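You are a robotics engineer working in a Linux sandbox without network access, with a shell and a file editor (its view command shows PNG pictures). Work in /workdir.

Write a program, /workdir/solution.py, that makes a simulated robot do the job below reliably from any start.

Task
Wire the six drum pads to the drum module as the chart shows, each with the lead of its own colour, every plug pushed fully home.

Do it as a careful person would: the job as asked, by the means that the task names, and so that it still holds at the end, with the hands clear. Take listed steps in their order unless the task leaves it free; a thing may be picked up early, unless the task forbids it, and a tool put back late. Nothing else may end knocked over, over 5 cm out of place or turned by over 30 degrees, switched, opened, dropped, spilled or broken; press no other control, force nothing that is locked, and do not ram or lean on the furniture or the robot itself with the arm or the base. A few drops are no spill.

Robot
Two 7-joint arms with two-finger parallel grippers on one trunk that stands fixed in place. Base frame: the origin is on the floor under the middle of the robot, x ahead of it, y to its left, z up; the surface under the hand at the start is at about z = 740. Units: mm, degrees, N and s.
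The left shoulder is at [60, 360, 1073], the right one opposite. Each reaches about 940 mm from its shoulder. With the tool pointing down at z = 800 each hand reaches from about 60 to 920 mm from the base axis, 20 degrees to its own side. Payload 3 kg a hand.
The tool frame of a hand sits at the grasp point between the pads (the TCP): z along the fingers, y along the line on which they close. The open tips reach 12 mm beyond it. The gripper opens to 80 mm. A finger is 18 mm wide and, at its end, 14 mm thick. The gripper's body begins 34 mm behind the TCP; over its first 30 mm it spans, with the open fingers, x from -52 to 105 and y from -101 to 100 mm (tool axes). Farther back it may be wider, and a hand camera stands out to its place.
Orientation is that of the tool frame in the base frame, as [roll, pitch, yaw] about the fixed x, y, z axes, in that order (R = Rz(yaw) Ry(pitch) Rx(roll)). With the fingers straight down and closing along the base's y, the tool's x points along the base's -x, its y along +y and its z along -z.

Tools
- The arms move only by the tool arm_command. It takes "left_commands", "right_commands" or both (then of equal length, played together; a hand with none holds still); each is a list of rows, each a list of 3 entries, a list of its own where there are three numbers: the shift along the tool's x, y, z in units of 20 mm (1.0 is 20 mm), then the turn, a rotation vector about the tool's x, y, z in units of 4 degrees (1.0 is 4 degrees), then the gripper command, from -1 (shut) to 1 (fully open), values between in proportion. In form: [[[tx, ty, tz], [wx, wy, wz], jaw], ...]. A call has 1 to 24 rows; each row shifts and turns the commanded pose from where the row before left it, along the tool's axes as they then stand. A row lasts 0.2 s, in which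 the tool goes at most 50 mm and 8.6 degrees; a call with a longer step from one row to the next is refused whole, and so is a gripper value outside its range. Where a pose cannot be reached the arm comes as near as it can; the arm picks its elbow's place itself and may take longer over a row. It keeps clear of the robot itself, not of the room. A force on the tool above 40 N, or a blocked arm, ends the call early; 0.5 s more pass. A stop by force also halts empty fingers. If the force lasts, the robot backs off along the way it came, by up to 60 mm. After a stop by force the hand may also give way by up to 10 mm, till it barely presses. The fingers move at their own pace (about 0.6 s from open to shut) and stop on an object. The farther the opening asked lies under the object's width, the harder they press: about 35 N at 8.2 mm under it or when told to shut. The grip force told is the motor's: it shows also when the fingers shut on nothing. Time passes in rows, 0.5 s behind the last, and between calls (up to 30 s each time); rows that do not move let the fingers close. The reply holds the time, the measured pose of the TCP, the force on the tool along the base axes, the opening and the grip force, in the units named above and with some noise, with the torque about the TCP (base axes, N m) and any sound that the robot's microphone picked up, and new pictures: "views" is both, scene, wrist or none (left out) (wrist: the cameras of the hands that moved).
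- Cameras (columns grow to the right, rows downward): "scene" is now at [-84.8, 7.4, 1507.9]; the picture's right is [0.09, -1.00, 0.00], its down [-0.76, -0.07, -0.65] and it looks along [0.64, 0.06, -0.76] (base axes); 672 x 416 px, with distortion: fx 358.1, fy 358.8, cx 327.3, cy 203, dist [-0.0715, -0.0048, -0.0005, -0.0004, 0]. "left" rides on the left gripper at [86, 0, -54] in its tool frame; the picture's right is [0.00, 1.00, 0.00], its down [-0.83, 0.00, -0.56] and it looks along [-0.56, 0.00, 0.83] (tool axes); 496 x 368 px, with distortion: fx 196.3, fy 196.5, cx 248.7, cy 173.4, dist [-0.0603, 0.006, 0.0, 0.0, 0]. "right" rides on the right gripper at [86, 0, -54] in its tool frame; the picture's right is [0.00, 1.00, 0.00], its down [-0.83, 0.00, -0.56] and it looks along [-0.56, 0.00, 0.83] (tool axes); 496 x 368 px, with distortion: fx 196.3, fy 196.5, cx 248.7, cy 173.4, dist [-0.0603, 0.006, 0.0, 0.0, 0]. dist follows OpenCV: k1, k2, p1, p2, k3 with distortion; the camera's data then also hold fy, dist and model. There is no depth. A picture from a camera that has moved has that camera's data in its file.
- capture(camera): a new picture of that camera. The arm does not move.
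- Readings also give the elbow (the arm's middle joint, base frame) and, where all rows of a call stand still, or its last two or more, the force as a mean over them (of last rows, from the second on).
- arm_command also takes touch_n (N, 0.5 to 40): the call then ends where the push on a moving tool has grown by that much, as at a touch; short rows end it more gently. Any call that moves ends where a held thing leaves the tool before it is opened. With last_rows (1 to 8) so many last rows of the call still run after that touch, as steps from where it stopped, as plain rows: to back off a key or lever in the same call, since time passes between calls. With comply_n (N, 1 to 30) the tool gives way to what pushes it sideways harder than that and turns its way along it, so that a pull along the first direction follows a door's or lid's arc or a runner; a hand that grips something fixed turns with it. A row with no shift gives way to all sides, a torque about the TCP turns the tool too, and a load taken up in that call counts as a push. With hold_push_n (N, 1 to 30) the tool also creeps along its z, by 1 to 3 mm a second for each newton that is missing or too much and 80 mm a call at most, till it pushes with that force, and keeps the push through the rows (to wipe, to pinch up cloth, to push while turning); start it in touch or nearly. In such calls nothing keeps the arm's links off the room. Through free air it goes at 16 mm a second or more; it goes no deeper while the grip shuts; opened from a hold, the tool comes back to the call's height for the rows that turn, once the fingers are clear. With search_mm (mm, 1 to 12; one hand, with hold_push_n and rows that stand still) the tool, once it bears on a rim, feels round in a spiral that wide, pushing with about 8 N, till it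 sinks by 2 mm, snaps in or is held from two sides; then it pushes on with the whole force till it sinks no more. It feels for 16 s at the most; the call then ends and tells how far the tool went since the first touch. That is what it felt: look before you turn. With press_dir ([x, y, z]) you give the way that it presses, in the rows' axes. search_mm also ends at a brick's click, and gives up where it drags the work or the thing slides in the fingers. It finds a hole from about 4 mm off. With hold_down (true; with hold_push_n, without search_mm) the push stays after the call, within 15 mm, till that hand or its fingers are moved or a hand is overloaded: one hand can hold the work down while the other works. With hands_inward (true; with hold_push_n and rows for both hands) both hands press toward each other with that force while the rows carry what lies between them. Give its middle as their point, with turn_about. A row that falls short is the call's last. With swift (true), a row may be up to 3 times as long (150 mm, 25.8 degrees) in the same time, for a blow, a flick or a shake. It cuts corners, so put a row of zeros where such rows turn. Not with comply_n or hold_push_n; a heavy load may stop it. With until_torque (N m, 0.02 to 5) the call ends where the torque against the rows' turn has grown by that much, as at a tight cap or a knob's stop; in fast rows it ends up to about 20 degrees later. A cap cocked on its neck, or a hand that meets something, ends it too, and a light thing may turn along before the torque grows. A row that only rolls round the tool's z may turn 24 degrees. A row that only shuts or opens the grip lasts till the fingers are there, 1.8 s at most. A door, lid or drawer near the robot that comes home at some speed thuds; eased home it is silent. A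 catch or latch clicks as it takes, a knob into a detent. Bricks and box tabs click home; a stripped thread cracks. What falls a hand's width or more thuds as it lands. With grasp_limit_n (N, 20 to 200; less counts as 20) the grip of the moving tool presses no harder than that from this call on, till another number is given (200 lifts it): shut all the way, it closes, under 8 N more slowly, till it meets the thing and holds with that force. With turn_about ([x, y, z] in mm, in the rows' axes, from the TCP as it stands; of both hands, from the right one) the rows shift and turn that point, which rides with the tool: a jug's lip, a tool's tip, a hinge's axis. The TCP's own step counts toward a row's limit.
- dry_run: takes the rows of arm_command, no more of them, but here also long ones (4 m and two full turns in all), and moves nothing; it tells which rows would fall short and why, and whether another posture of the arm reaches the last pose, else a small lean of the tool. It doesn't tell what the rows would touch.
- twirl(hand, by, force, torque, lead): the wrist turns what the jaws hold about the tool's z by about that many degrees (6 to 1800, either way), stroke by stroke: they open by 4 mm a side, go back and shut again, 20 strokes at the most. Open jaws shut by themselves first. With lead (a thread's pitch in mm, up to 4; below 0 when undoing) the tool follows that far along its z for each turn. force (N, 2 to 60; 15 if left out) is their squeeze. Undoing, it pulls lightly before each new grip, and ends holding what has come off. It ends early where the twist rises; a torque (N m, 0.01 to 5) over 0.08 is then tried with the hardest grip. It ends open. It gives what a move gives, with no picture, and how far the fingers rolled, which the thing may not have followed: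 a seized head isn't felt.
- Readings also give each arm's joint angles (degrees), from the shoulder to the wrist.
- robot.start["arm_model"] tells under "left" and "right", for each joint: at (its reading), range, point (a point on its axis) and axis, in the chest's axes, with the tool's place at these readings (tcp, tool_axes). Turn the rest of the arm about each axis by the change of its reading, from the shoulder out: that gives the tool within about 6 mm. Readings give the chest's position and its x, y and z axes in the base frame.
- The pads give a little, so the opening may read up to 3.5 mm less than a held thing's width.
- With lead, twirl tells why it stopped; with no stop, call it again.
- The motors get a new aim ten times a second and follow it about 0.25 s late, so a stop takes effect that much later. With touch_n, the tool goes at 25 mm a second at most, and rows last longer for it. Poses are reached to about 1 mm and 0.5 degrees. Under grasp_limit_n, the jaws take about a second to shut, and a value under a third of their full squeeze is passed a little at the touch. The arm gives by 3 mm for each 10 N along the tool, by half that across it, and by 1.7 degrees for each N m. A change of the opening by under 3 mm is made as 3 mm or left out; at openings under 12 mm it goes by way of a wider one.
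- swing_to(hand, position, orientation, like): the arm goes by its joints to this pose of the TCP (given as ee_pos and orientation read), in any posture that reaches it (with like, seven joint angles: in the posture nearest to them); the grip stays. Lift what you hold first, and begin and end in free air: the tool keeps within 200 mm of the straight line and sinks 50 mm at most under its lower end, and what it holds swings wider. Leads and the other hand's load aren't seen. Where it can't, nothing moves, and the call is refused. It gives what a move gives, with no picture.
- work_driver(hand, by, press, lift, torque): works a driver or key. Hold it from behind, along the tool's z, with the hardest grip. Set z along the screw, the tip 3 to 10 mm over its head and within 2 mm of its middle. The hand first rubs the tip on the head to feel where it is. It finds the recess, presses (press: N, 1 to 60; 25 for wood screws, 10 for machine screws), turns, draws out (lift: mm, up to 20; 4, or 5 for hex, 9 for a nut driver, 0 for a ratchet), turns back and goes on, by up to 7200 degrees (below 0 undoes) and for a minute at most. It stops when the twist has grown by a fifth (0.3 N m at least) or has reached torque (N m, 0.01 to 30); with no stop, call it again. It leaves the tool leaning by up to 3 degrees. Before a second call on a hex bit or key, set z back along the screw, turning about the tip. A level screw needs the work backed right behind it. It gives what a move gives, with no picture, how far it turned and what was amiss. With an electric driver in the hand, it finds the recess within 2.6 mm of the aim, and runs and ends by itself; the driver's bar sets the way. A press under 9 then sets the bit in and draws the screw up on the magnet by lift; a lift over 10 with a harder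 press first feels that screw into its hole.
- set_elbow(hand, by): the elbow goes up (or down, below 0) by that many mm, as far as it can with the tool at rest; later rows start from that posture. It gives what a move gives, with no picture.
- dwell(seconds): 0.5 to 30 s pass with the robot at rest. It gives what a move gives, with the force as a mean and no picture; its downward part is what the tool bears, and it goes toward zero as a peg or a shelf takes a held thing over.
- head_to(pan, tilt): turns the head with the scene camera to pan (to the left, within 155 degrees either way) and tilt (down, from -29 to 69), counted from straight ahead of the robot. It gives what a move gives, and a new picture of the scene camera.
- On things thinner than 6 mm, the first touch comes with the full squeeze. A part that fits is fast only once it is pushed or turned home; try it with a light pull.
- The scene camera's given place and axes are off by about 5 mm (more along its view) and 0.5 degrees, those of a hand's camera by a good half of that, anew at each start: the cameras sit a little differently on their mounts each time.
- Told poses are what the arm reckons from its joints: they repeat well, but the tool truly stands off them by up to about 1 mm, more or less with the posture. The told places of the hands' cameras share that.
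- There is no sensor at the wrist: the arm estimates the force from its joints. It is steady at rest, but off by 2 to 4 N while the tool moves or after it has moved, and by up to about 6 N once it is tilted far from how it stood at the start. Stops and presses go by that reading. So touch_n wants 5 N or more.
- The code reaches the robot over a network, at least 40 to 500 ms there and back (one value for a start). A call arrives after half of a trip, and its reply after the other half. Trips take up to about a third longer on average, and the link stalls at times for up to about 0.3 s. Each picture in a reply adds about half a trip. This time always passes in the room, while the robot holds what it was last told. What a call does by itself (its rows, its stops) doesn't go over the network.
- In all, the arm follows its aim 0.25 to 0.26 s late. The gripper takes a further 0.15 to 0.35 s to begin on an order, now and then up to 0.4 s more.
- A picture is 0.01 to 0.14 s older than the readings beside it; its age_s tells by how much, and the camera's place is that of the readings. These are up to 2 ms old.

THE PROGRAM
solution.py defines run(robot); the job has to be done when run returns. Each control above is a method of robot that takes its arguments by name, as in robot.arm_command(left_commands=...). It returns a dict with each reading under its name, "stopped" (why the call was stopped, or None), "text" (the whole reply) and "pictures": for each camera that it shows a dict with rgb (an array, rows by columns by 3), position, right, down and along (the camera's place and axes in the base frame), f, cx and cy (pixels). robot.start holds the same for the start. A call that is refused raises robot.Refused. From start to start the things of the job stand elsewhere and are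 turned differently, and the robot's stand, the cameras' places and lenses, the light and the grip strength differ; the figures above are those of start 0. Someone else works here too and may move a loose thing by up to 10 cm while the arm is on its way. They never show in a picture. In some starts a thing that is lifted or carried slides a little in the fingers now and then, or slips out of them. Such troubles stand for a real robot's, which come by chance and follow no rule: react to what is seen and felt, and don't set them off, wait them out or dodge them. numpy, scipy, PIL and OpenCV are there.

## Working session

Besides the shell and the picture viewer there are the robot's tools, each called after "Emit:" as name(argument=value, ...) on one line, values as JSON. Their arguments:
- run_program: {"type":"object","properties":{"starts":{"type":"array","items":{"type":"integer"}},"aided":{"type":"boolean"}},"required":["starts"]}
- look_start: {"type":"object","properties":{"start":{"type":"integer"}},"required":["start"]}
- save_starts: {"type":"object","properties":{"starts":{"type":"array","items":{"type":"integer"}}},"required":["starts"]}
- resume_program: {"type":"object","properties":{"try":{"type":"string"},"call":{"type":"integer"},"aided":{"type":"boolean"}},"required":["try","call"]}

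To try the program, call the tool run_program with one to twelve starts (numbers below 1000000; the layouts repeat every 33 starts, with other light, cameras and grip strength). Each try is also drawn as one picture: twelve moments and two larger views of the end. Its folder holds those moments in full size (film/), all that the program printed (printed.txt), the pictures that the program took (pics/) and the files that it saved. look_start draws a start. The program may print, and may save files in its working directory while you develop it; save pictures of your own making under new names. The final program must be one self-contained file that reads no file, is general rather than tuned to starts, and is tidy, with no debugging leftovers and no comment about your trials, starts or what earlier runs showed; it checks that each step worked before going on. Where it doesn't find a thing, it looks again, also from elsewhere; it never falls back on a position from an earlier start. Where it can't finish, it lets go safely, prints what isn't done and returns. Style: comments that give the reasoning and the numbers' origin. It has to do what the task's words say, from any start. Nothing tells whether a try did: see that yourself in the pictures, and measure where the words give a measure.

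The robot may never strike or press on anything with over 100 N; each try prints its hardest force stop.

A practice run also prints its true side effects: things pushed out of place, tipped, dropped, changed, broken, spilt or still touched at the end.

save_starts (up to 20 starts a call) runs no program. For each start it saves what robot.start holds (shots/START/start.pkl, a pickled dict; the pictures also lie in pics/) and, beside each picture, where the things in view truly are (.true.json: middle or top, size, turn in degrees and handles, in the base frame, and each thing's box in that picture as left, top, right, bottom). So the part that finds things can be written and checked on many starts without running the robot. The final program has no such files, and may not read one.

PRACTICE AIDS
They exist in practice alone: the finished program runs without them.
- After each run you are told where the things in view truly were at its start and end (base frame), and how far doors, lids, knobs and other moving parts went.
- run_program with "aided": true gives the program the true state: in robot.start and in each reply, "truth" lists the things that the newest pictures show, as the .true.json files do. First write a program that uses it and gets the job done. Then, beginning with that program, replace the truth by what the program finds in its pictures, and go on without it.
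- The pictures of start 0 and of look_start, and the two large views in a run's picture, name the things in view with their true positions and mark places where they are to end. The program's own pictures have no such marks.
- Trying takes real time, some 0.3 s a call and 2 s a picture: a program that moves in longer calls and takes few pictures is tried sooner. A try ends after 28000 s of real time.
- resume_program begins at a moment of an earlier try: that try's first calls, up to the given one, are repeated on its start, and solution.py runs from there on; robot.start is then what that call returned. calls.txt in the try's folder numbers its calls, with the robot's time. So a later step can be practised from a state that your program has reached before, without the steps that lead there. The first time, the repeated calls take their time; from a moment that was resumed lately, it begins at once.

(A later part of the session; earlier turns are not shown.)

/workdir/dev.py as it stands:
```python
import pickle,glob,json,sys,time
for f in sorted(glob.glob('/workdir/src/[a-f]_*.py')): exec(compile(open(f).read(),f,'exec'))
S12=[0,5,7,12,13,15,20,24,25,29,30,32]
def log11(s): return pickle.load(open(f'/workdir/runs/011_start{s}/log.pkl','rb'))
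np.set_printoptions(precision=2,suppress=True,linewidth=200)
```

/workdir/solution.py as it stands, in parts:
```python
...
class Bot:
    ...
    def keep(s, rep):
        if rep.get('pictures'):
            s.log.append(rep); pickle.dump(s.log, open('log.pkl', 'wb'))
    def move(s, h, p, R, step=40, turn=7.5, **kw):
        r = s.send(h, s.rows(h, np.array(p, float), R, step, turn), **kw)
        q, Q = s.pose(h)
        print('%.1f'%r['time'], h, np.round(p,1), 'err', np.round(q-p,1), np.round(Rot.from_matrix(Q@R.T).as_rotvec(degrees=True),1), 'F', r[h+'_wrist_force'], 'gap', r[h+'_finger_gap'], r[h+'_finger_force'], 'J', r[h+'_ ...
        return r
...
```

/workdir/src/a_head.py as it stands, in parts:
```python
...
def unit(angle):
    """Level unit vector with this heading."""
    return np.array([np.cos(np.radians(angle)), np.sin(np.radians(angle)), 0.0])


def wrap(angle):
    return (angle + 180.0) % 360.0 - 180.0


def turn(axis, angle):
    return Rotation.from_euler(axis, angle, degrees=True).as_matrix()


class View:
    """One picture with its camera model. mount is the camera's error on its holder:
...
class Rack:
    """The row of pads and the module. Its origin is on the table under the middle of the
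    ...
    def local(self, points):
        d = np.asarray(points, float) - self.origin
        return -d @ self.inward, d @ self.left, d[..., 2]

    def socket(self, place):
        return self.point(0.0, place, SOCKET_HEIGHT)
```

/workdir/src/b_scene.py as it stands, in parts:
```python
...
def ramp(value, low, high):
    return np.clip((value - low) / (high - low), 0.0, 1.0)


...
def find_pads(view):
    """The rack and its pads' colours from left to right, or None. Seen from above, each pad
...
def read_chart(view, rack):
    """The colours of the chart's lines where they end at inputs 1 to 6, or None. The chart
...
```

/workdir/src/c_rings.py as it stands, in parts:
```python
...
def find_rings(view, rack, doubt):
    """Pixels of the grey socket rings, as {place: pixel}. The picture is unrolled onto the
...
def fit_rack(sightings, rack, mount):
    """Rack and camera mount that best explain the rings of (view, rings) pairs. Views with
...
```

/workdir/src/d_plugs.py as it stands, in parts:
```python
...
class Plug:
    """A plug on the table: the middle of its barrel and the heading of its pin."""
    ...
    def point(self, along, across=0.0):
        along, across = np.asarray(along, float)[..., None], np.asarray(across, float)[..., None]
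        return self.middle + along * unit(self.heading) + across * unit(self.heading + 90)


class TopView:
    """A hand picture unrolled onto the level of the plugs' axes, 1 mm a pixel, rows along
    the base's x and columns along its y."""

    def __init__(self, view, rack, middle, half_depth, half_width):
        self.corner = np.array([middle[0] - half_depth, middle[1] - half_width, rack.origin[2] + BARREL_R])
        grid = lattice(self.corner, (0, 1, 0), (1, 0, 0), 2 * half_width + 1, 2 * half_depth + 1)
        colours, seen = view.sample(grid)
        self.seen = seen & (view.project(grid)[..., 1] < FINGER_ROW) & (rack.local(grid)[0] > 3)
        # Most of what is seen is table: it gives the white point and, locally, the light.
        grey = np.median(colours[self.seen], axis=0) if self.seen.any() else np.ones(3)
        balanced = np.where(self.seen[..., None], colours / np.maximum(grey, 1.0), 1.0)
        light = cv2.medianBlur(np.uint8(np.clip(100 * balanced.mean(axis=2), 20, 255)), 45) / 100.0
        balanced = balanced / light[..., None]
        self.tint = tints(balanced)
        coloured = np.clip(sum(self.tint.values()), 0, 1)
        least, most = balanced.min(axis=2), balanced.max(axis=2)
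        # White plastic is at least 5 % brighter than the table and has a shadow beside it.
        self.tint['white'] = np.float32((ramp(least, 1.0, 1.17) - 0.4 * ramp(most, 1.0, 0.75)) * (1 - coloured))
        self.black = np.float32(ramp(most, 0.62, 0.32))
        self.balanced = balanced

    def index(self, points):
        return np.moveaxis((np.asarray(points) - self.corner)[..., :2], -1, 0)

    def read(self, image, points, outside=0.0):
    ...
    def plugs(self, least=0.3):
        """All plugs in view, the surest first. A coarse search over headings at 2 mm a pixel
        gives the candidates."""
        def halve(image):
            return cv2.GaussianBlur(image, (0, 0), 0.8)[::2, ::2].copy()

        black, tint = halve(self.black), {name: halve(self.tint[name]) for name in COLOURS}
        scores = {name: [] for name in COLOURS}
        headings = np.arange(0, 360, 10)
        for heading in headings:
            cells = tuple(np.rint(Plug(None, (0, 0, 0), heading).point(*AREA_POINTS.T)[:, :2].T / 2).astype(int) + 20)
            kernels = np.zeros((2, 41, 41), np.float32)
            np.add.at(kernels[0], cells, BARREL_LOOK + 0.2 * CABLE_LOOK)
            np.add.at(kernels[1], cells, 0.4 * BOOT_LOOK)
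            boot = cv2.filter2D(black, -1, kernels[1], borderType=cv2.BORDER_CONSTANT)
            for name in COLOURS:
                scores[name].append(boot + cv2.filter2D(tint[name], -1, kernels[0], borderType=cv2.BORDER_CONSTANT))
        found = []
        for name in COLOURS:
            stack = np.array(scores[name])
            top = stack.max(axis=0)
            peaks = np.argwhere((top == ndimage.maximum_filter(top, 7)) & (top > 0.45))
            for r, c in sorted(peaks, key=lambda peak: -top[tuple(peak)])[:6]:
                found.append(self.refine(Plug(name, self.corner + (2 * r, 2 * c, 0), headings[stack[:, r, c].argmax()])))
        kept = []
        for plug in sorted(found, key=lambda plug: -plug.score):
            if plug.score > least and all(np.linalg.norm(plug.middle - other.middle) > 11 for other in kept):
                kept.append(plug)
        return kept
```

```bash
cd /workdir && python - <<'E'
s=open('src/d_plugs.py').read()
s=s.replace('''class TopView:
    """A hand picture unrolled onto the level of the plugs' axes, 1 mm a pixel, rows along
    the base's x and columns along its y."""

    def __init__(self, view, rack, middle, half_depth, half_width):
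        self.corner = np.array([middle[0] - half_depth, middle[1] - half_width, rack.origin[2] + BARREL_R])
''','''class TopView:
    """A hand picture unrolled onto the level of the plugs' axes, 1 mm a pixel, rows along
    the base's x and columns along its y."""

    def __init__(self, view, rack, middle, half_depth, half_width, level=BARREL_R):
        self.eye, self.table = view.place, rack.origin[2]
        self.corner = np.array([middle[0] - half_depth, middle[1] - half_width, self.table + level])
''')
s=s.replace('''        light = cv2.medianBlur(np.uint8(np.clip(100 * balanced.mean(axis=2), 20, 255)), 45) / 100.0
''','''        light = cv2.medianBlur(np.uint8(np.clip(100 * balanced.mean(axis=2), 20, 255)), 61) / 100.0
''')
s=s.replace('''        self.balanced = balanced

    def index(self, points):
        return np.moveaxis((np.asarray(points) - self.corner)[..., :2], -1, 0)
''','''        ridge = cv2.morphologyEx(cv2.GaussianBlur(least, (0, 0), 0.8), cv2.MORPH_TOPHAT, np.ones((9, 9)))
        self.cable = np.float32(np.maximum(ramp(coloured, 0.3, 0.7), ramp(ridge, 0.08, 0.16) * ramp(least, 1.0, 1.08)))
        self.balanced = balanced

    def index(self, points):
        """Row and column at which points of any height show."""
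        sight = np.asarray(points) - self.eye
        on_level = self.eye + sight * (self.corner[2] - self.eye[2]) / sight[..., 2:]
        return np.moveaxis((on_level - self.corner)[..., :2], -1, 0)
''')
s=s.replace('''            if plug.score > least and all(np.linalg.norm(plug.middle - other.middle) > 11 for other in kept):
                kept.append(plug)
''','''            # No two plugs share a barrel or a boot.
            if plug.score > least and all(np.linalg.norm(plug.point([0, -20]) - other.point([0, -20]), axis=1).min() > 8
                                          for other in kept):
                kept.append(plug)
''')
s=s.replace('''        return self.middle + along * unit(self.heading) + across * unit(self.heading + 90)
''','''        return self.middle + along * unit(self.heading) + across * unit(self.heading + 90)

    def height_at(self, points, margin):
        """How high the plug, widened by margin, stands over the table at these points."""
        along, across = ((points - self.middle) @ unit(self.heading + turned) for turned in (0, 90))
        radius = np.where(np.abs(along) < SHOULDER + margin, BARREL_R, PIN_R + 0.5)
        within = (along > BOOT_END - margin) & (along < TIP + margin) & (np.abs(across) < radius + margin)
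        return within * (BARREL_R + radius)
''')
open('src/d_plugs.py','w').write(s)
E
cat > src/e_arm.py <<'E'


# ---------------------------------------------------------------- arms

class Setback(Exception):
    """A step didn't work out. The hand is freed and the plug is looked for anew."""


def tool_axes(yaw, lean):
    """Fingers down, closing across the heading yaw and leant so that they point ahead along
    it. The camera then sits behind the fingers and looks ahead."""
    return turn('z', yaw) @ turn('y', -lean) @ np.diag([-1.0, 1.0, -1.0])


class Arm:
    """One arm, with what it has learnt about its own camera and about the rack. Each arm
    keeps its own rack, as each reckons its place about a millimetre wrong in its own way."""

    def __init__(self, robot, side):
        self.robot, self.side, self.sign = robot, side, 1 if side == 'left' else -1
        model = robot.start['arm_model'][side]
        self.shoulder, self.wrist_range = np.array(model['point'][0]), model['range'][6]
        self.opening, self.yaw = 80.0, 0.0
        self.rack, self.mount, self.sightings, self.touches = None, np.zeros(6), [], []
        self.read(robot.start)

    def read(self, reply):
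        self.reply = reply
        self.place = np.array(reply[self.side + '_ee_pos'], float)
        self.axes = Rotation.from_euler('xyz', reply[self.side + '_orientation'], degrees=True).as_matrix()
        self.gap = reply[self.side + '_finger_gap']
        # The yaw is kept unwrapped, so that the wrist always unwinds the way it came.
        self.yaw += wrap(np.degrees(np.arctan2(-self.axes[0, 1], self.axes[1, 1])) - self.yaw)
        self.lean = np.degrees(np.arctan2(self.axes[:, 2] @ unit(self.yaw), -self.axes[2, 2]))

    def heard(self, sound):
        return sound in str(self.reply.get('heard', ''))

    def wrist_yaw(self, yaw, place):
        """The winding of this yaw that the last joint can reach at place, or None. With the
        fingers down, that joint reads the yaw less the arm's own bearing."""
        bearing = np.degrees(np.arctan2(place[1] - self.shoulder[1], place[0] - self.shoulder[0]))
        low, high = self.wrist_range
        for wound in sorted(wrap(yaw) + np.array([-360, 0, 360]), key=abs):
            if low + 12 < self.sign * (wound - bearing) < high - 12:
                return float(wound)
        return None

    def reaches(self, place):
        """With the fingers down near the table, the arm ends about 805 mm from its shoulder."""
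        return 200 < np.linalg.norm((place - self.shoulder)[:2]) < 790

    def row(self, shift=(0, 0, 0), rotation=(0, 0, 0)):
        return [[float(s) / 20 for s in shift], [float(r) / 4 for r in rotation], self.opening / 40 - 1]

    def send(self, rows, **options):
        """Plays the rows; returns why they were stopped, or None."""
        for first in range(0, len(rows), 24):
            self.read(self.robot.arm_command(**{self.side + '_commands': rows[first:first + 24]}, **options))
            if self.reply['stopped']:
                break
        return self.reply['stopped']

    def move(self, place, yaw=None, lean=None, pace=45.0):
        """Goes straight to a pose in free air, by pace mm a row."""
        yaw, lean = self.yaw if yaw is None else yaw, self.lean if lean is None else lean
        way = np.asarray(place, float) - self.place
        count = int(max(np.linalg.norm(way) / pace, np.hypot(yaw - self.yaw, lean - self.lean) / 7.5)) + 1
        rows, axes = [], self.axes
        for part in np.arange(1, count + 1) / count:
            ahead = tool_axes(self.yaw + part * (yaw - self.yaw), self.lean + part * (lean - self.lean))
            rows.append(self.row(axes.T @ way / count, Rotation.from_matrix(axes.T @ ahead).as_rotvec(degrees=True)))
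            axes = ahead
        self.yaw = yaw if abs(yaw - self.yaw) < 170 else (yaw + self.yaw) / 2
        stopped = self.send(rows + [self.row()])
        if stopped:
            raise Setback(f'the arm was stopped: {stopped}')
        if np.linalg.norm(self.place - place) > 10 or abs(self.yaw - yaw) > 8:
            raise Setback('the arm fell short')

    def settle(self, place, yaw, lean, pace=45.0):
        """A move, repeated while more than the arm's own scatter is left over."""
        for _ in range(3):
            self.move(place, yaw, lean, pace)
            if np.linalg.norm(self.place - place) < 0.6 and max(abs(self.yaw - yaw), abs(self.lean - lean)) < 0.6:
                return

    def slide(self, way, steps, **options):
        """Steps along a direction from the pose last ordered, as is needed in contact."""
        return self.send([self.row(self.axes.T @ way * step) for step in steps], **options)

    def lower(self, distance):
        """Goes down till something is touched, the last 9 mm at 5 mm/s. True at a touch."""
        fast = max(distance - 9, 0)
        count, slow = int(np.ceil(fast / 4)), int(np.ceil(distance - fast))
        steps = [fast / max(count, 1)] * count + [(distance - fast) / slow] * slow
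        return bool(self.slide(-UP, steps, touch_n=6))

    def rise(self, height, pace=30.0):
        """Straight up to this height over the table, unless already there."""
        lift = TABLE + height - self.place[2]
        if lift > 2:
            count = int(lift / pace) + 1
            if self.slide(UP, [lift / count] * count):
                raise Setback(f'the lift was stopped: {self.reply["stopped"]}')

    def jaws(self, opening):
        self.opening = opening
        self.send([self.row()])

    def look(self):
        return View(self.robot.capture(camera=self.side)['pictures'][self.side], self.mount)
E
cat > src/f_grips.py <<'E'


# ---------------------------------------------------------------- ways to take a plug

FINGER_END, FINGER_HALF_WIDTH, FINGER_THICKNESS = 12.6, 9.0, 15.0
# The hand's underside in its own axes, as strips of (x from, x to, half of y, z). The task
# gives its outline; the steps in it were found by touch.
UNDERSIDE = np.array([(x, y, z)
                      for x0, x1, half, z in ((-14, 14, 101, -34), (-28, 65, 101, -39), (-52, -28, 101, -44), (65, 105, 50, -34))
                      for x in np.linspace(x0, x1, 5) for y in np.linspace(-half, half, 21)])


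def finger_points(opening, margin=0.0):
    """Points over both fingers' ends, in the tool's axes."""
    x, y = np.meshgrid(np.linspace(-FINGER_HALF_WIDTH - margin, FINGER_HALF_WIDTH + margin, 11),
                       opening / 2 + np.linspace(-margin, FINGER_THICKNESS + margin, 10))
    return np.vstack([np.stack([x.ravel(), side * y.ravel(), np.full(x.size, FINGER_END)], 1) for side in (1, -1)])


def tips_below(lean):
    """How far the fingers' lowest edge lies under the TCP."""
    return FINGER_END * np.cos(np.radians(lean)) + FINGER_HALF_WIDTH * abs(np.sin(np.radians(lean)))


class Grip:
    """A pose of the hand at a plug. 'sides' takes the barrel between the pads, as it has to be
    for plugging in. 'ends' takes it by its two end faces, above pin and boot, with the hand
    turned by 90 degrees: that fits close to the rack and over cables, but only serves to lay
    the plug elsewhere. tips is the fingers' height over the table."""

    def __init__(self, kind, plug, turned, lean, opening, tips, along=0.0, across=0.0):
        self.kind, self.plug, self.turned, self.lean, self.opening, self.tips = kind, plug, turned, lean, opening, tips
        self.along, self.across = along, across
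        self.yaw = plug.heading + turned
        self.axes = tool_axes(self.yaw, lean)
        # The fingers' middle line goes through the chosen point of the plug's axis.
        depth = (tips + tips_below(lean) - BARREL_R) / np.cos(np.radians(lean))
        self.place = plug.point(along, across) - depth * self.axes[:, 2]

    def at(self, plug):
        """The same grip on a plug that lies elsewhere."""
        return Grip(self.kind, plug, self.turned, self.lean, self.opening, self.tips, self.along, self.across)

    @property
    def plugs_in(self):
        return self.kind == 'sides' and self.turned == 0

    def clears(self, rack, seated, margin=4.0):
        """Whether hand and fingers keep off the rack and the plugs in it."""
        points = self.place + np.vstack([UNDERSIDE, finger_points(self.opening)]) @ self.axes.T
        before, along, height = rack.local(points)
        # The boxes are 60 mm high; a pad's head, 45 mm in radius, reaches 76 mm.
        tops = np.where((before < margin) & (np.abs(along) < PAD_PLACES[0] + 60), 60.0, -10.0)
        to_pad = np.hypot(before[:, None] + RIM_BACK, along[:, None] - PAD_PLACES).min(axis=1)
        tops[to_pad < 45 + margin] = 76.0
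        for place in seated:
            over = (before < SHOULDER - BOOT_END + margin) & (np.abs(along - place) < BARREL_R + margin)
            tops[over] = np.maximum(tops[over], SOCKET_HEIGHT + BARREL_R)
        return bool((height > tops + 2).all())

    def obstacles(self, top, others):
        """Shares of the fingers' ends that would come down on another plug and on a cable."""
        ends = self.place + finger_points(self.opening, 1.0) @ self.axes.T
        on_plug = sum((other.height_at(ends, 1.0) > self.tips for other in others), np.zeros(len(ends)))
        ends[:, 2] = top.table + CABLE_R
        on_cable = top.read(top.cable, ends) * (self.plug.height_at(ends, 3.0) == 0)
        return on_plug.mean(), on_cable.mean()


LEAN = 4.0          # lifts the hand's front over the pads, yet keeps the finger ends nearly level
DEEP, SHALLOW = 0.6, 4.8        # finger ends just off the table, or just over a cable


def side_grip(plug, tips=DEEP, along=-4.0, turned=0.0, across=0.0):
    """4 mm behind the barrel's middle, the fingers stay 11 mm off the rack with the plug home."""
    return Grip('sides', plug, turned, LEAN, 24.0, tips, along, across)


def grips_for(plug):
    """All grips worth trying, each with a cost for its own drawbacks."""
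    for turned in (0.0, 180.0):
        for tips in (DEEP, SHALLOW):
            for along in (-4.0, -7.0, 0.0):
                for across in (0.0, -2.5, 2.5):
                    yield (7 * (turned != 0) + 3 * (tips != DEEP) + 0.15 * abs(along + 4) + 0.2 * abs(across),
                           side_grip(plug, tips, along, turned, across))
    for turned in (90.0, -90.0):
        for askew in (0, -7, 7, -14, 14, -21, 21, -28, 28):
            for lean in (8.0, 16.0):
                for across in (0.0, -3.0, 3.0):
                    # The finger ends rest on pin and boot, 3.6 mm above their axis.
                    tips = BARREL_R + (FINGER_END + 3.6) * np.cos(np.radians(lean)) - tips_below(lean)
                    yield (5 + (askew / 10) ** 2 + lean / 20 + 0.3 * abs(across),
                           Grip('ends', plug, turned + askew, lean, 46.0, tips, 0.0, across))
E
cat > src/g_job.py <<'E'


# ---------------------------------------------------------------- the job

TRAVEL = 105.0      # TCP height over the table at which the fingers pass over the pads
CARRY = 75.0        # likewise for a held plug over the plugs and cables already in
TABLE_DEPTH = 300.0     # from the rack's face to the table's front edge


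class Job:
    def __init__(self, robot):
        self.robot = robot
        self.arms = [Arm(robot, 'left'), Arm(robot, 'right')]
        self.busy = None        # the arm that is over the table
        self.rack = None
        self.wanted = {}        # socket place: colour
        self.seated = set()

    # ---- getting to know the place

    def park(self, arm):
        """Out to the arm's own side, clear of the other arm and of the head camera's view."""
        arm.rise(TRAVEL)
        arm.move((420, arm.sign * 520, TABLE + 310), 0, 0)

    def use(self, arm):
        if self.busy not in (None, arm):
            self.park(self.busy)
        self.busy = arm
        return arm

    def read_scene(self):
        """Finds rack, pads and chart. Two pictures from different angles have to agree."""
        for arm in self.arms:
            self.park(arm)
        readings = []
        for pan, tilt in ((0, 46), (8, 38), (-8, 40), (20, 48), (-20, 48), (0, 30), (0, 58), (35, 42), (-35, 42)):
            view = View(self.robot.head_to(pan=pan, tilt=tilt)['pictures']['scene'])
            pads = find_pads(view)
            inputs = pads and read_chart(view, pads[0])
            if inputs:
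                wanted = dict(zip(SOCKET_PLACES, pads[1] + inputs))
                if wanted in readings:
                    self.rack, self.wanted = pads[0], wanted
                    return
                readings.append(wanted)
        raise Setback('the pads and the chart could not be made out')

    def view_from(self, arm, before, along, height, yaw, lean):
        arm.rise(TRAVEL)
        arm.move(arm.rack.point(before, along, height), arm.rack.yaw + yaw, lean)
        return arm.look()

    def calibrate(self, arm):
        """Fits the rack and the arm's camera mount to the socket rings."""
        arm.rack, arm.sightings, s = self.rack, [], arm.sign
        for number, pose in enumerate(((75, s * 130, 130, 0, 12), (45, s * 260, 100, 0, 12), (55, s * 70, 100, -s * 40, 12),
                                       (45, s * 30, 100, s * 35, 12), (115, s * 130, 220, 0, -20))):
            view = self.view_from(arm, *pose)
            rings = find_rings(view, arm.rack, 8 if arm.sightings else 25)
            if len(rings) >= 3:
                arm.sightings.append((view, rings))
                arm.rack, arm.mount, miss = fit_rack(arm.sightings, arm.rack, arm.mount)
        if len(arm.sightings) < 4 or miss > 0.8:
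            arm.rack = None
            raise Setback('the sockets could not be made out')
        say(arm.side, 'rack', arm.rack.origin, arm.rack.yaw, arm.mount, miss)

    # ---- finding plugs

    def loose_plugs(self, top, rack):
        """The plugs on the table. Those in their sockets show at the table's level too."""
        barrels = [top.index(rack.point(SHOULDER, place, SOCKET_HEIGHT)) for place in self.seated]
        return [plug for plug in top.plugs()
                if rack.local(plug.middle)[0] < TABLE_DEPTH + 5
                and all(np.linalg.norm(top.index(plug.middle) - barrel) > 14 for barrel in barrels)]

    def survey(self, arm, along):
        """The table from 300 mm above, some 650 mm of it."""
        view = self.view_from(arm, 115, along, 220, 0, -20)
        top = TopView(view, arm.rack, arm.rack.point(160, along, 0), 170, 360)
        return top, self.loose_plugs(top, arm.rack)

    def find(self, arm, colour):
        """A survey that shows a loose plug of this colour well."""
        count = sum(name == colour and place not in self.seated for place, name in self.wanted.items())
        for along in (150, 330, 0, -120):
            top, plugs = self.survey(arm, arm.sign * along)
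            own = [plug for plug in plugs if plug.colour == colour][:count]
            if own:
                return top, plugs, own
        raise Setback(f'no loose {colour} plug is in sight')

    def look_closely(self, arm, grip):
        """The plug again, from 160 mm above and nearly straight down."""
        plug = grip.plug
        place = plug.middle + 35 * unit(grip.yaw)
        place[2] = TABLE + TRAVEL
        arm.rise(TRAVEL)
        arm.move(place, arm.wrist_yaw(grip.yaw, grip.place), 0)
        top = TopView(arm.look(), arm.rack, plug.middle, 100, 100)
        plugs = self.loose_plugs(top, arm.rack)
        for seen in plugs:
            if seen.colour == plug.colour and np.linalg.norm(seen.middle - plug.middle) < 15:
                return top, plugs, seen
        raise Setback(f'the {plug.colour} plug is no longer there')

    # ---- choosing

    def best_grip(self, arm, top, plugs, plug, failures):
        """The cheapest grip that fits, with its cost; kinds that failed before cost more."""
        others = [other for other in plugs if other is not plug and np.linalg.norm(other.middle - plug.middle) < 110]
        best = (np.inf, None)
        for cost, grip in grips_for(plug):
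            cost += 3 * failures.count((grip.kind, grip.tips == DEEP)) + 0.003 * abs(wrap(grip.yaw))
            if cost > best[0] or arm.wrist_yaw(grip.yaw, grip.place) is None or not arm.reaches(grip.place):
                continue
            on_plug, on_cable = grip.obstacles(top, others)
            cost += 150 * on_plug + (on_cable * (100 if grip.tips < SHALLOW else 5) if grip.kind == 'sides' else 0)
            if cost < best[0] and grip.clears(arm.rack, self.seated):
                best = (cost, grip)
        return best

    def free_spot(self, arm, top, plugs, grip, socket):
        """Where to lay a held plug so that its sides can be taken: clear of the rack and of
        other leads, not far off, and towards its socket."""
        rack, plug = arm.rack, grip.plug
        rows, columns = np.mgrid[:top.cable.shape[0], :top.cable.shape[1]]
        points = top.corner + np.stack([rows, columns, 0 * rows], -1)
        before, along, _ = rack.local(points)
        clutter = np.maximum(top.cable * (plug.height_at(points, 3.0) == 0), ~top.seen)
        for other in plugs:
            if np.linalg.norm(other.middle - plug.middle) > 15:
                clutter = clutter + 3 * (other.height_at(points, 2.0) > 0)
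        errand = (np.linalg.norm(points - plug.middle, axis=-1) + 0.4 * np.linalg.norm(points - rack.socket(socket), axis=-1))
        errand = errand / 60 + 100 * ((before < 60) | (before > TABLE_DEPTH - 55))
        down, across = np.mgrid[-50:51, -50:51]
        spots = []
        for heading in rack.yaw + np.arange(-105, 106, 15):
            u, v = (down * unit(heading + t)[0] + across * unit(heading + t)[1] for t in (0, 90))
            # Under the barrel nothing may lie; under the fingers and the pin it is a nuisance.
            room = 3.0 * ((np.abs(u) < 20) & (np.abs(v) < 11)) + ((np.abs(u + 4) < 15) & (np.abs(v) < 32)) \
                + 0.5 * ((u > -32) & (u < 48) & (np.abs(v) < 7))
            costs = (errand + cv2.filter2D(np.float32(clutter), -1, np.float32(room / 100))
                     + abs(wrap(heading - plug.heading)) / 60)[::5, ::5]
            spots += [(costs[r, c], heading, points[5 * r, 5 * c])
                      for r, c in zip(*np.unravel_index(np.argsort(costs, axis=None)[:400], costs.shape))]
        for cost, heading, middle in sorted(spots, key=lambda spot: spot[0]):
            there = Plug(plug.colour, middle, heading)
            # The lead's spring may shift the plug a little once it is let go, hence 12 mm.
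            if all(arm.reaches(g.place) and arm.wrist_yaw(g.yaw, g.place) is not None and g.clears(rack, self.seated, 12.0)
                   for g in (side_grip(there), grip.at(there))):
                say('spot', np.round(rack.local(middle)), heading, 'cost %.1f' % cost)
                return grip.at(there)
        raise Setback('there is no room to lay the plug down')

    # ---- handling

    def take(self, arm, grip):
        """Comes down on the plug, feeling for the table or the plug, and grips. Returns the
        barrel's middle in the tool's axes."""
        yaw = arm.wrist_yaw(grip.yaw, grip.place)
        arm.opening = grip.opening
        arm.move([*grip.place[:2], TABLE + TRAVEL - 15], yaw, grip.lean)
        arm.settle(grip.place + 18 * UP, yaw, grip.lean, pace=20)
        feel = grip.kind == 'ends' or grip.tips == DEEP
        touched = arm.lower(arm.place[2] - grip.place[2] + (3.5 if feel else 0))
        early = arm.place[2] - grip.place[2]
        say('touch', touched, 'early %.1f' % early, arm.reply[arm.side + '_wrist_force'])
        table = arm.rack.origin[2]
        if touched:
            if grip.tips + early > (6.0 if grip.kind == 'sides' else grip.tips + 3):
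                raise Setback('the fingers came down on something')
            if grip.tips == DEEP and abs(early + DEEP) < 2.2:
                table += early + DEEP
                arm.touches.append(table)
            arm.slide(UP, [DEEP if grip.kind == 'sides' else 0.3])
        if grip.across:
            arm.slide(grip.plug.point(0) - grip.plug.point(0, grip.across), [1.0 if grip.kind == 'sides' else 0.0])
        arm.jaws(0.0 if grip.kind == 'sides' else 24.0)
        say('gap', arm.gap)
        # The pads give by about a millimetre.
        low, high = (12.0, 14.3) if grip.kind == 'sides' else (28.0, 36.0)
        if not low < arm.gap < high:
            raise Setback(f'the fingers closed to {arm.gap:.0f} mm, which is not the barrel')
        middle = arm.axes.T @ (np.array([*grip.plug.middle[:2], table + BARREL_R]) - arm.place)
        middle[1] = 0.0
        return middle

    def lay_down(self, arm, grip, there):
        rest, gap = arm.place[2], arm.gap
        arm.rise(55, pace=10)
        yaw = arm.wrist_yaw(there.yaw, there.place)
        arm.move([*there.place[:2], arm.place[2]], yaw, there.lean, pace=15)
        if arm.gap < gap - 3:
            raise Setback('the plug slipped out')
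        arm.lower(arm.place[2] - rest - 0.3)
        arm.jaws(grip.opening)
        arm.rise(TRAVEL)

    def plug_in(self, arm, middle, place):
        rack = arm.rack
        yaw, axes = rack.yaw, tool_axes(rack.yaw, LEAN)
        arm.look()
        table = np.median(arm.touches + [rack.origin[2]])
        home = rack.point(SHOULDER, place, SOCKET_HEIGHT) - axes @ middle + (table - rack.origin[2]) * UP
        ready = home - (TIP - SHOULDER + 8) * rack.inward
        arm.rise(CARRY, pace=12)
        arm.move([*(ready - 10 * rack.inward)[:2], arm.place[2]], yaw, LEAN, pace=25)
        if arm.gap < 11:
            raise Setback('the plug slipped out')
        arm.settle(ready, yaw, LEAN, pace=10)
        arm.look()
        # A plug snaps home at about 14 N and slides in the fingers at about 26 N.
        arm.send([arm.row()] * 4, hold_push_n=18, search_mm=5, press_dir=(arm.axes.T @ rack.inward).tolist())
        off = arm.place - home
        say('pushed', arm.reply.get('heard'), 'off', off, arm.reply['stopped'], 'gap', arm.gap)
        if not arm.heard('snap'):
            arm.look()
            arm.slide(-rack.inward, [5] * 8)
            raise Setback('the plug did not snap home')
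        self.seated.add(place)
        arm.jaws(23.0)
        arm.rise(TRAVEL, pace=15)

    def free_hand(self, arm):
        """After a setback: lays down what is held, opens, and goes up."""
        if arm.opening < 24.5 and 3 < arm.gap and arm.opening + 3 < arm.gap:
            if arm.place[2] > TABLE + 28:
                before, along, _ = arm.rack.local(arm.place)
                arm.rise(CARRY, pace=12)
                arm.move(arm.rack.point(max(before, 125), along, CARRY), pace=20)
                arm.lower(CARRY - tips_below(arm.lean) - DEEP)
            arm.jaws(arm.gap + 10)
        arm.rise(TRAVEL)

    def seat(self, place):
        """Gets a plug of the right colour into the socket at place."""
        colour = self.wanted[place]
        pad = next(p for p in PAD_PLACES if self.wanted[p] == colour)
        failures = []
        for attempt in range(8):
            arm = self.use(self.arms[pad < 0])
            grip = None
            try:
                if arm.rack is None:
                    self.calibrate(arm)
                wide, all_plugs, own = self.find(arm, colour)
                choices = [self.best_grip(arm, wide, all_plugs, plug, failures) for plug in own]
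                # The plug nearer the rack goes first, and to the pad: that leaves no twist in the lead.
                cost, grip = min(choices, key=lambda c: c[0] + (arm.rack.local(c[1].plug.middle)[0] / 6 if c[1] else 0))
                say(colour, place, 'attempt', attempt, [(np.round(arm.rack.local(p.middle)[:2]), round(p.heading), round(p.score, 2), round(c[0], 1)) for p, c in zip(own, choices)])
                if grip is None:
                    raise Setback(f'the {colour} plug lies out of reach')
                top, plugs, plug = self.look_closely(arm, grip)
                cost, grip = self.best_grip(arm, top, plugs, plug, failures)
                if grip is None:
                    raise Setback(f'the {colour} plug lies out of reach')
                say('close', np.round(arm.rack.local(plug.middle)[:2], 1), round(plug.heading), round(plug.score, 2), grip.kind, 'turned', grip.turned, 'lean', grip.lean, 'tips %.1f' % grip.tips, grip.along, grip.across, 'cost %.1f' % cost)
                there = None if grip.plugs_in else self.free_spot(arm, wide, all_plugs, grip, place)
                middle = self.take(arm, grip)
                if there:
                    self.lay_down(arm, grip, there)
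                else:
                    self.plug_in(arm, middle, place)
                    return
            except Setback as setback:
                say(f'SETBACK {colour} lead: {setback}')
                if grip:
                    failures.append((grip.kind, grip.tips == DEEP))
                self.free_hand(arm)

    def do(self):
        self.read_scene()
        nearest = {}
        for arm in self.arms[::-1]:
            self.calibrate(self.use(arm))
            for plug in self.survey(arm, arm.sign * 130)[1]:
                nearest[plug.colour] = min(nearest.get(plug.colour, np.inf), arm.rack.local(plug.middle)[0])
        # Leads close to the rack go first: plugs in the sockets would later hang over them.
        for colour in sorted(COLOURS, key=lambda name: nearest.get(name, np.inf)):
            for place in SOCKET_PLACES:
                if self.wanted[place] == colour:
                    self.seat(place)
        for arm in self.arms:
            self.park(arm)
        say('DONE', len(self.seated))


def run(robot):
    Job(robot).do()
E
cat > src/z_dev.py <<'E'


# ---- development only
import traceback as _tb
np.set_printoptions(precision=1, suppress=True, linewidth=200)
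_state = {'t': 0.0, 'n': 0, 'pic': 0}
def say(*a):
    with open('log.txt', 'a') as f: print('%5.0f c%d' % (_state['t'], _state['n']), *a, file=f)
class _Spy:
    def __init__(s, r): s._r = r; s.start = r.start; s.Refused = r.Refused
    def __getattr__(s, name):
        f = getattr(s._r, name)
        def g(**k):
            rep = f(**k); _state['n'] += 1; _state['t'] = rep.get('time', _state['t'])
            if rep.get('heard') and 'snap' not in str(rep['heard']): say('HEARD', rep['heard'])
            if rep.get('stopped') and 'touch_n' not in k: say('STOPPED', rep['stopped'])
            with open('calls.log', 'a') as fl:
                h = 'left' if 'left_commands' in k else 'right'
                print(_state['n'], name, {a: b for a, b in k.items() if 'commands' not in a}, *([h, len(k[h + '_commands'])] + [rep.get(h + x) for x in ('_ee_pos', '_orientation', '_wrist_force', '_finger_gap', '_joint angles')] + [rep.get('time'), rep.get('stopped'), rep.get('heard')] if name == 'arm_command' else []), file=fl)
            return rep
        return g
_run = run
def run(robot):
    try: _run(_Spy(robot))
    except Exception: say('CRASH', _tb.format_exc()); print('CRASH')
E
cat > build.sh <<'E'
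#!/bin/bash
cd /workdir; if [ "$1" = final ]; then cat src/[a-g]_*.py > solution.py; else cat src/[a-g]_*.py src/z_dev.py > solution.py; fi
python -c "import ast;ast.parse(open('solution.py').read())" && wc -l solution.py
E
chmod +x build.sh; ./build.sh
cat > t9.py <<'E'
from dev import *
for f in ['src/g_job.py']: exec(compile(open(f).read(),f,'exec'))
def say(*a): print('    ',*a)
C=pickle.load(open('cal11.pkl','rb'))
class R: start=pickle.load(open('shots/0/start.pkl','rb'))
for s in S12:
    L=log11(s); job=Job(R); txt=''
    for arm,i,cols in zip(job.arms,(1,7),(('red','green'),('blue','orange'))):
        o,yaw,arm.mount=C[s,arm.side]; arm.rack=Rack(*o,yaw); v=View(L[i]['pictures'][arm.side],arm.mount)
        top=TopView(v,arm.rack,arm.rack.point(160,arm.sign*130,0),170,360); P=job.loose_plugs(top,arm.rack)
        for p in sorted(P,key=lambda p:(p.colour,-p.middle[0])):
            if p.colour in cols:
                t=time.time(); c,g=job.best_grip(arm,top,P,p,[])
                txt+=' | %s %.0f,%.0f,%.0f %s'%(p.colour[0],*arm.rack.local(p.middle)[:2],p.heading,'NONE' if g is None else '%s%+.0f L%.0f c%.1f'%(g.kind[0],g.turned,g.lean,c))
                if s==12 and g and not g.plugs_in:
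                    t=time.time(); job.free_spot(arm,top,P,g,arm.sign*300); print('%.1fs'%(time.time()-t))
    print(s,txt)
E
python t9.py
```

```text
938 solution.py
0  | g 127,156,-117 s+0 L4 c0.9 | g 164,175,-117 s+0 L4 c0.4 | r 41,37,-92 e+90 L8 c5.4 | r 83,38,-92 e+90 L8 c5.4 | b 36,-163,76 e-90 L16 c5.8 | b 78,-154,77 e-90 L8 c5.4 | o 121,-119,75 s+0 L4 c0.2 | o 165,-123,80 s+0 L4 c0.2
5  | g 164,33,-95 s+0 L4 c0.4 | g 206,36,-94 s+0 L4 c0.4 | r 25,50,-90 e+90 L16 c5.8 | r 66,49,-89 e+90 L8 c5.4 | b 26,-184,91 e-90 L16 c6.7 | b 58,-186,105 e-90 L16 c5.8 | o 117,-77,98 s+0 L4 c0.4 | o 160,-72,104 s+0 L4 c0.3
7  | g 124,37,-91 s+0 L4 c0.9 | g 166,38,-92 s+0 L4 c0.4 | r 50,78,-90 e+90 L8 c5.4 | r 92,79,-90 e+90 L8 c5.4 | b 40,-39,100 e-90 L8 c5.4 | b 80,-47,102 e-90 L8 c5.4 | o 125,-120,102 s+0 L4 c0.3 | o 166,-130,103 s+0 L4 c0.3
     spot [115. -25.   7.] -90.00934761606271 cost 4.4
0.5s
     spot [115. -25.   7.] -90.00934761606271 cost 4.0
0.8s
     spot [115. -15.   7.] 89.83485315007421 cost 4.4
0.5s
     spot [115. -15.   7.] 89.83485315007421 cost 3.6
0.6s
12  | g 129,43,-98 s+0 L4 c0.3 | g 171,46,-90 s+0 L4 c0.3 | r 35,61,-86 e+90 L8 c5.4 | r 77,57,-85 e+90 L8 c5.4 | b 24,-97,78 e-83 L16 c6.3 | b 70,-93,90 e-90 L8 c5.4 | o 130,-79,97 s+0 L4 c1.1 | o 165,-74,96 s+0 L4 c0.8
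13  | g 132,93,-76 s+0 L4 c1.2 | g 170,90,-80 s+0 L4 c1.4 | r 36,104,-98 e+97 L16 c6.3 | r 77,110,-98 e+90 L8 c5.4 | b 39,-79,97 e-90 L16 c5.8 | b 80,-83,95 e-90 L8 c5.4 | o 152,-51,102 s+0 L4 c0.3 | o 193,-59,101 s+0 L4 c0.3
15  | g 71,49,-98 e+90 L8 c5.4 | g 112,54,-98 s+0 L4 c0.8 | r 37,165,-95 e+90 L16 c5.8 | r 80,170,-96 e+90 L8 c5.4 | b 53,-93,74 e-90 L8 c5.4 | b 96,-97,92 e-90 L8 c5.4 | o 117,-126,87 s+0 L4 c5.2 | o 163,-121,94 s+0 L4 c0.3
20  | g 129,151,-71 e+90 L8 c5.5 | g 160,144,-74 e+90 L8 c5.4 | r 36,73,-89 e+90 L16 c5.8 | r 77,70,-88 e+90 L8 c5.4 | b 32,-136,79 e-90 L16 c5.8 | b 78,-123,81 e-90 L8 c5.4 | o 114,-18,102 e-90 L8 c5.4 | o 157,-22,101 s+0 L4 c1.7
24  | g 138,83,-82 s+0 L4 c4.4 | g 172,80,-86 s+0 L4 c4.5 | r 46,103,-66 e+90 L16 c5.9 | r 86,88,-68 e+90 L8 c5.5 | b 54,-145,80 e-90 L8 c5.4 | b 96,-143,87 e-90 L8 c5.4 | o 146,-118,69 s+0 L4 c0.2 | o 195,-98,91 e-90 L8 c5.4
25  | g 84,33,-100 e+90 L8 c5.4 | g 126,38,-99 s+0 L4 c0.3 | r 43,132,-87 e+90 L8 c5.4 | r 81,136,-91 e+90 L8 c5.4 | b 53,-138,81 e-90 L8 c5.4 | b 95,-131,81 e-90 L8 c5.4 | o 137,-144,75 s+0 L4 c0.2 | o 183,-147,79 s+0 L4 c0.2
29  | g 159,156,-115 e+90 L8 c5.5 | g 187,163,-116 e+90 L8 c5.5 | r 31,78,-79 e+90 L8 c5.4 | r 74,67,-72 e+90 L8 c5.5 | b 34,-128,98 e-90 L16 c5.8 | b 76,-133,97 e-90 L8 c5.4 | o 126,7,91 s+0 L4 c0.3 | o 168,8,91 s+0 L4 c0.3
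30  | g 150,59,-71 s+0 L4 c0.2 | g 188,39,-67 s+0 L4 c0.2 | r 46,108,-92 e+90 L8 c5.4 | r 89,110,-94 e+90 L8 c5.4 | b 27,-118,85 e-90 L16 c5.8 | b 76,-139,114 e-90 L8 c5.5 | o 142,-108,99 s+0 L4 c0.3 | o 183,-116,101 s+0 L4 c0.3
32  | g 55,45,-77 e+90 L8 c5.4 | g 96,36,-78 e+90 L8 c5.4 | r 37,162,-96 e+90 L16 c5.8 | r 79,167,-98 e+90 L8 c5.4 | b 38,-161,77 e-90 L16 c5.8 | b 79,-152,78 e-90 L8 c5.4 | o 145,-74,72 s+0 L4 c0.2 | o 181,-57,76 s+0 L4 c0.3
```

Emit:
run_program(starts=[0,12,20], aided=true)

```text
start 0: the program ran to its end; ended at 1389 s after 793 calls; force stops 3, the hardest at 40 N; side effects: none; picture: runs/012_start0/film.png
truly, at the start (base frame, mm): red lead middle [564.0, 294.0, 743.0]; red plug middle [537.0, 114.0, 747.0], turned 158.0 degrees; red plug middle [579.0, 113.0, 747.0], turned 171.0 degrees; white lead middle [395.0, 317.0, 743.0]; white plug middle [374.0, 136.0, 747.0], turned 7.0 degrees; white plug middle [416.0, 136.0, 747.0], turned 175.0 degrees; green lead middle [500.0, 415.0, 743.0]; green plug middle [451.0, 250.0, 747.0], turned -24.0 degrees; green plug middle [489.0, 232.0, 747.0], turned 151.0 degrees; yellow lead middle [406.0, -218.0, 744.0]; yellow plug middle [358.0, -43.0, 747.0], turned 174.0 degrees; yellow plug middle [404.0, -36.0, 747.0], turned 14.0 degrees; blue lead middle [525.0, -238.0, 743.0]; blue plug middle [545.0, -58.0, 747.0], turned -6.0 degrees; blue plug middle [586.0, -67.0, 747.0], turned 164.0 degrees; orange lead middle [450.0, -203.0, 743.0]
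truly, at the end (base frame, mm): red lead middle [522.0, 131.0, 753.0]; red plug middle [613.0, 139.0, 776.0], turned 90.0 degrees; red plug middle [393.0, 297.0, 748.0], turned -67.0 degrees; white lead middle [439.0, 276.0, 762.0]; white plug middle [613.0, 175.0, 776.0], turned -90.0 degrees; white plug middle [613.0, 365.0, 776.0], turned -90.0 degrees; green lead middle [480.0, 210.0, 753.0]; green plug middle [613.0, 255.0, 776.0], turned -90.0 degrees; green plug middle [613.0, 67.0, 776.0], turned -89.0 degrees; yellow lead middle [471.0, -57.0, 758.0]; yellow plug middle [613.0, 103.0, 776.0], turned 94.0 degrees; yellow plug middle [613.0, -85.0, 776.0], turned 92.0 degrees; blue lead middle [362.0, -174.0, 660.0]; blue plug middle [315.0, -182.0, 390.0], turned -96.0 degrees; blue plug middle [533.0, -249.0, 748.0], turned -153.0 degrees; orange lead middle [501.0, -120.0, 758.0]

start 12: the program ran to its end; ended at 1681 s after 741 calls; force stops 3, the hardest at 40 N; side effects: none; picture: runs/012_start12/film.png
truly, at the start (base frame, mm): red lead middle [601.0, 315.0, 743.0]; red plug middle [594.0, 133.0, 747.0], turned 170.0 degrees; red plug middle [635.0, 137.0, 747.0], turned 177.0 degrees; white lead middle [522.0, 422.0, 743.0]; white plug middle [419.0, 272.0, 747.0], turned -15.0 degrees; white plug middle [458.0, 253.0, 747.0], turned -59.0 degrees; green lead middle [538.0, 300.0, 744.0]; green plug middle [499.0, 122.0, 747.0], turned 180.0 degrees; green plug middle [540.0, 119.0, 747.0], turned 172.0 degrees; yellow lead middle [376.0, -118.0, 729.0]; yellow plug middle [398.0, 61.0, 747.0], turned -17.0 degrees; yellow plug middle [438.0, 48.0, 747.0], turned -18.0 degrees; blue lead middle [612.0, -177.0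, 745.0]; blue plug middle [600.0, 2.0, 747.0], turned -8.0 degrees; blue plug middle [649.0, -3.0, 747.0], turned -29.0 degrees; orange lead middle [543.0, -160.0, 743.0]
truly, at the end (base frame, mm): red lead middle [578.0, 348.0, 756.0]; red plug middle [663.0, 139.0, 776.0], turned -85.0 degrees; white lead middle [490.0, 274.0, 755.0]; white plug middle [663.0, 175.0, 776.0], turned 88.0 degrees; white plug middle [663.0, 364.0, 776.0], turned -89.0 degrees; green lead middle [591.0, 255.0, 767.0]; green plug middle [663.0, 67.0, 776.0], turned -92.0 degrees; green plug middle [663.0, 255.0, 776.0], turned -92.0 degrees; yellow lead middle [490.0, 3.0, 761.0]; yellow plug middle [663.0, 103.0, 776.0], turned -91.0 degrees; yellow plug middle [663.0, -85.0, 776.0], turned -90.0 degrees; blue lead middle [574.0, -95.0, 745.0]; blue plug middle [485.0, 71.0, 747.0], turned -133.0 degrees; blue plug middle [513.0, 61.0, 750.0], turned -16.0 degrees; orange lead middle [491.0, -179.0, 751.0]; orange plug middle [663.0, -305.0, 776.0], turned 86.0 degrees

start 20: the program ran to its end; ended at 97 s after 66 calls; force stops 1, the hardest at 40 N; side effects: none; picture: runs/012_start20/film.png
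truly, at the start (base frame, mm): red lead middle [452.0, 277.0, 743.0]; red plug middle [443.0, 95.0, 747.0], turned 164.0 degrees; red plug middle [485.0, 98.0, 747.0], turned 177.0 degrees; white lead middle [293.0, 242.0, 744.0]; white plug middle [254.0, 63.0, 747.0], turned 176.0 degrees; white plug middle [297.0, 63.0, 747.0], turned 178.0 degrees; green lead middle [318.0, 342.0, 744.0]; green plug middle [362.0, 169.0, 747.0], turned -166.0 degrees; green plug middle [394.0, 176.0, 747.0], turned 38.0 degrees; yellow lead middle [286.0, -259.0, 743.0]; yellow plug middle [269.0, -78.0, 747.0], turned 173.0 degrees; yellow plug middle [311.0, -79.0, 747.0], turned 173.0 degrees; blue lead middle [418.0, -258.0, 745.0]; blue plug middle [444.0, -79.0, 747.0], turned -145.0 degrees; blue plug middle [492.0, -91.0, 747.0], turned 153.0 degrees; orange lead middle [408.0, -154.0, 743.0]
truly, at the end (base frame, mm): red lead middle [452.0, 277.0, 743.0]; red plug middle [443.0, 95.0, 747.0], turned 164.0 degrees; red plug middle [485.0, 98.0, 747.0], turned 177.0 degrees; white lead middle [293.0, 242.0, 744.0]; white plug middle [254.0, 63.0, 747.0], turned 176.0 degrees; white plug middle [297.0, 63.0, 747.0], turned 178.0 degrees; green lead middle [318.0, 342.0, 744.0]; green plug middle [362.0, 169.0, 747.0], turned -166.0 degrees; green plug middle [394.0, 176.0, 747.0], turned 38.0 degrees; yellow lead middle [286.0, -259.0, 743.0]; yellow plug middle [269.0, -78.0, 747.0], turned 173.0 degrees; yellow plug middle [311.0, -79.0, 747.0], turned 173.0 degrees; blue lead middle [400.0, -287.0, 745.0]; blue plug middle [442.0, -82.0, 747.0], turned -16.0 degrees; blue plug middle [348.0, -187.0, 748.0], turned 25.0 degrees; orange lead middle [408.0, -154.0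, 743.0]
CRASH
```

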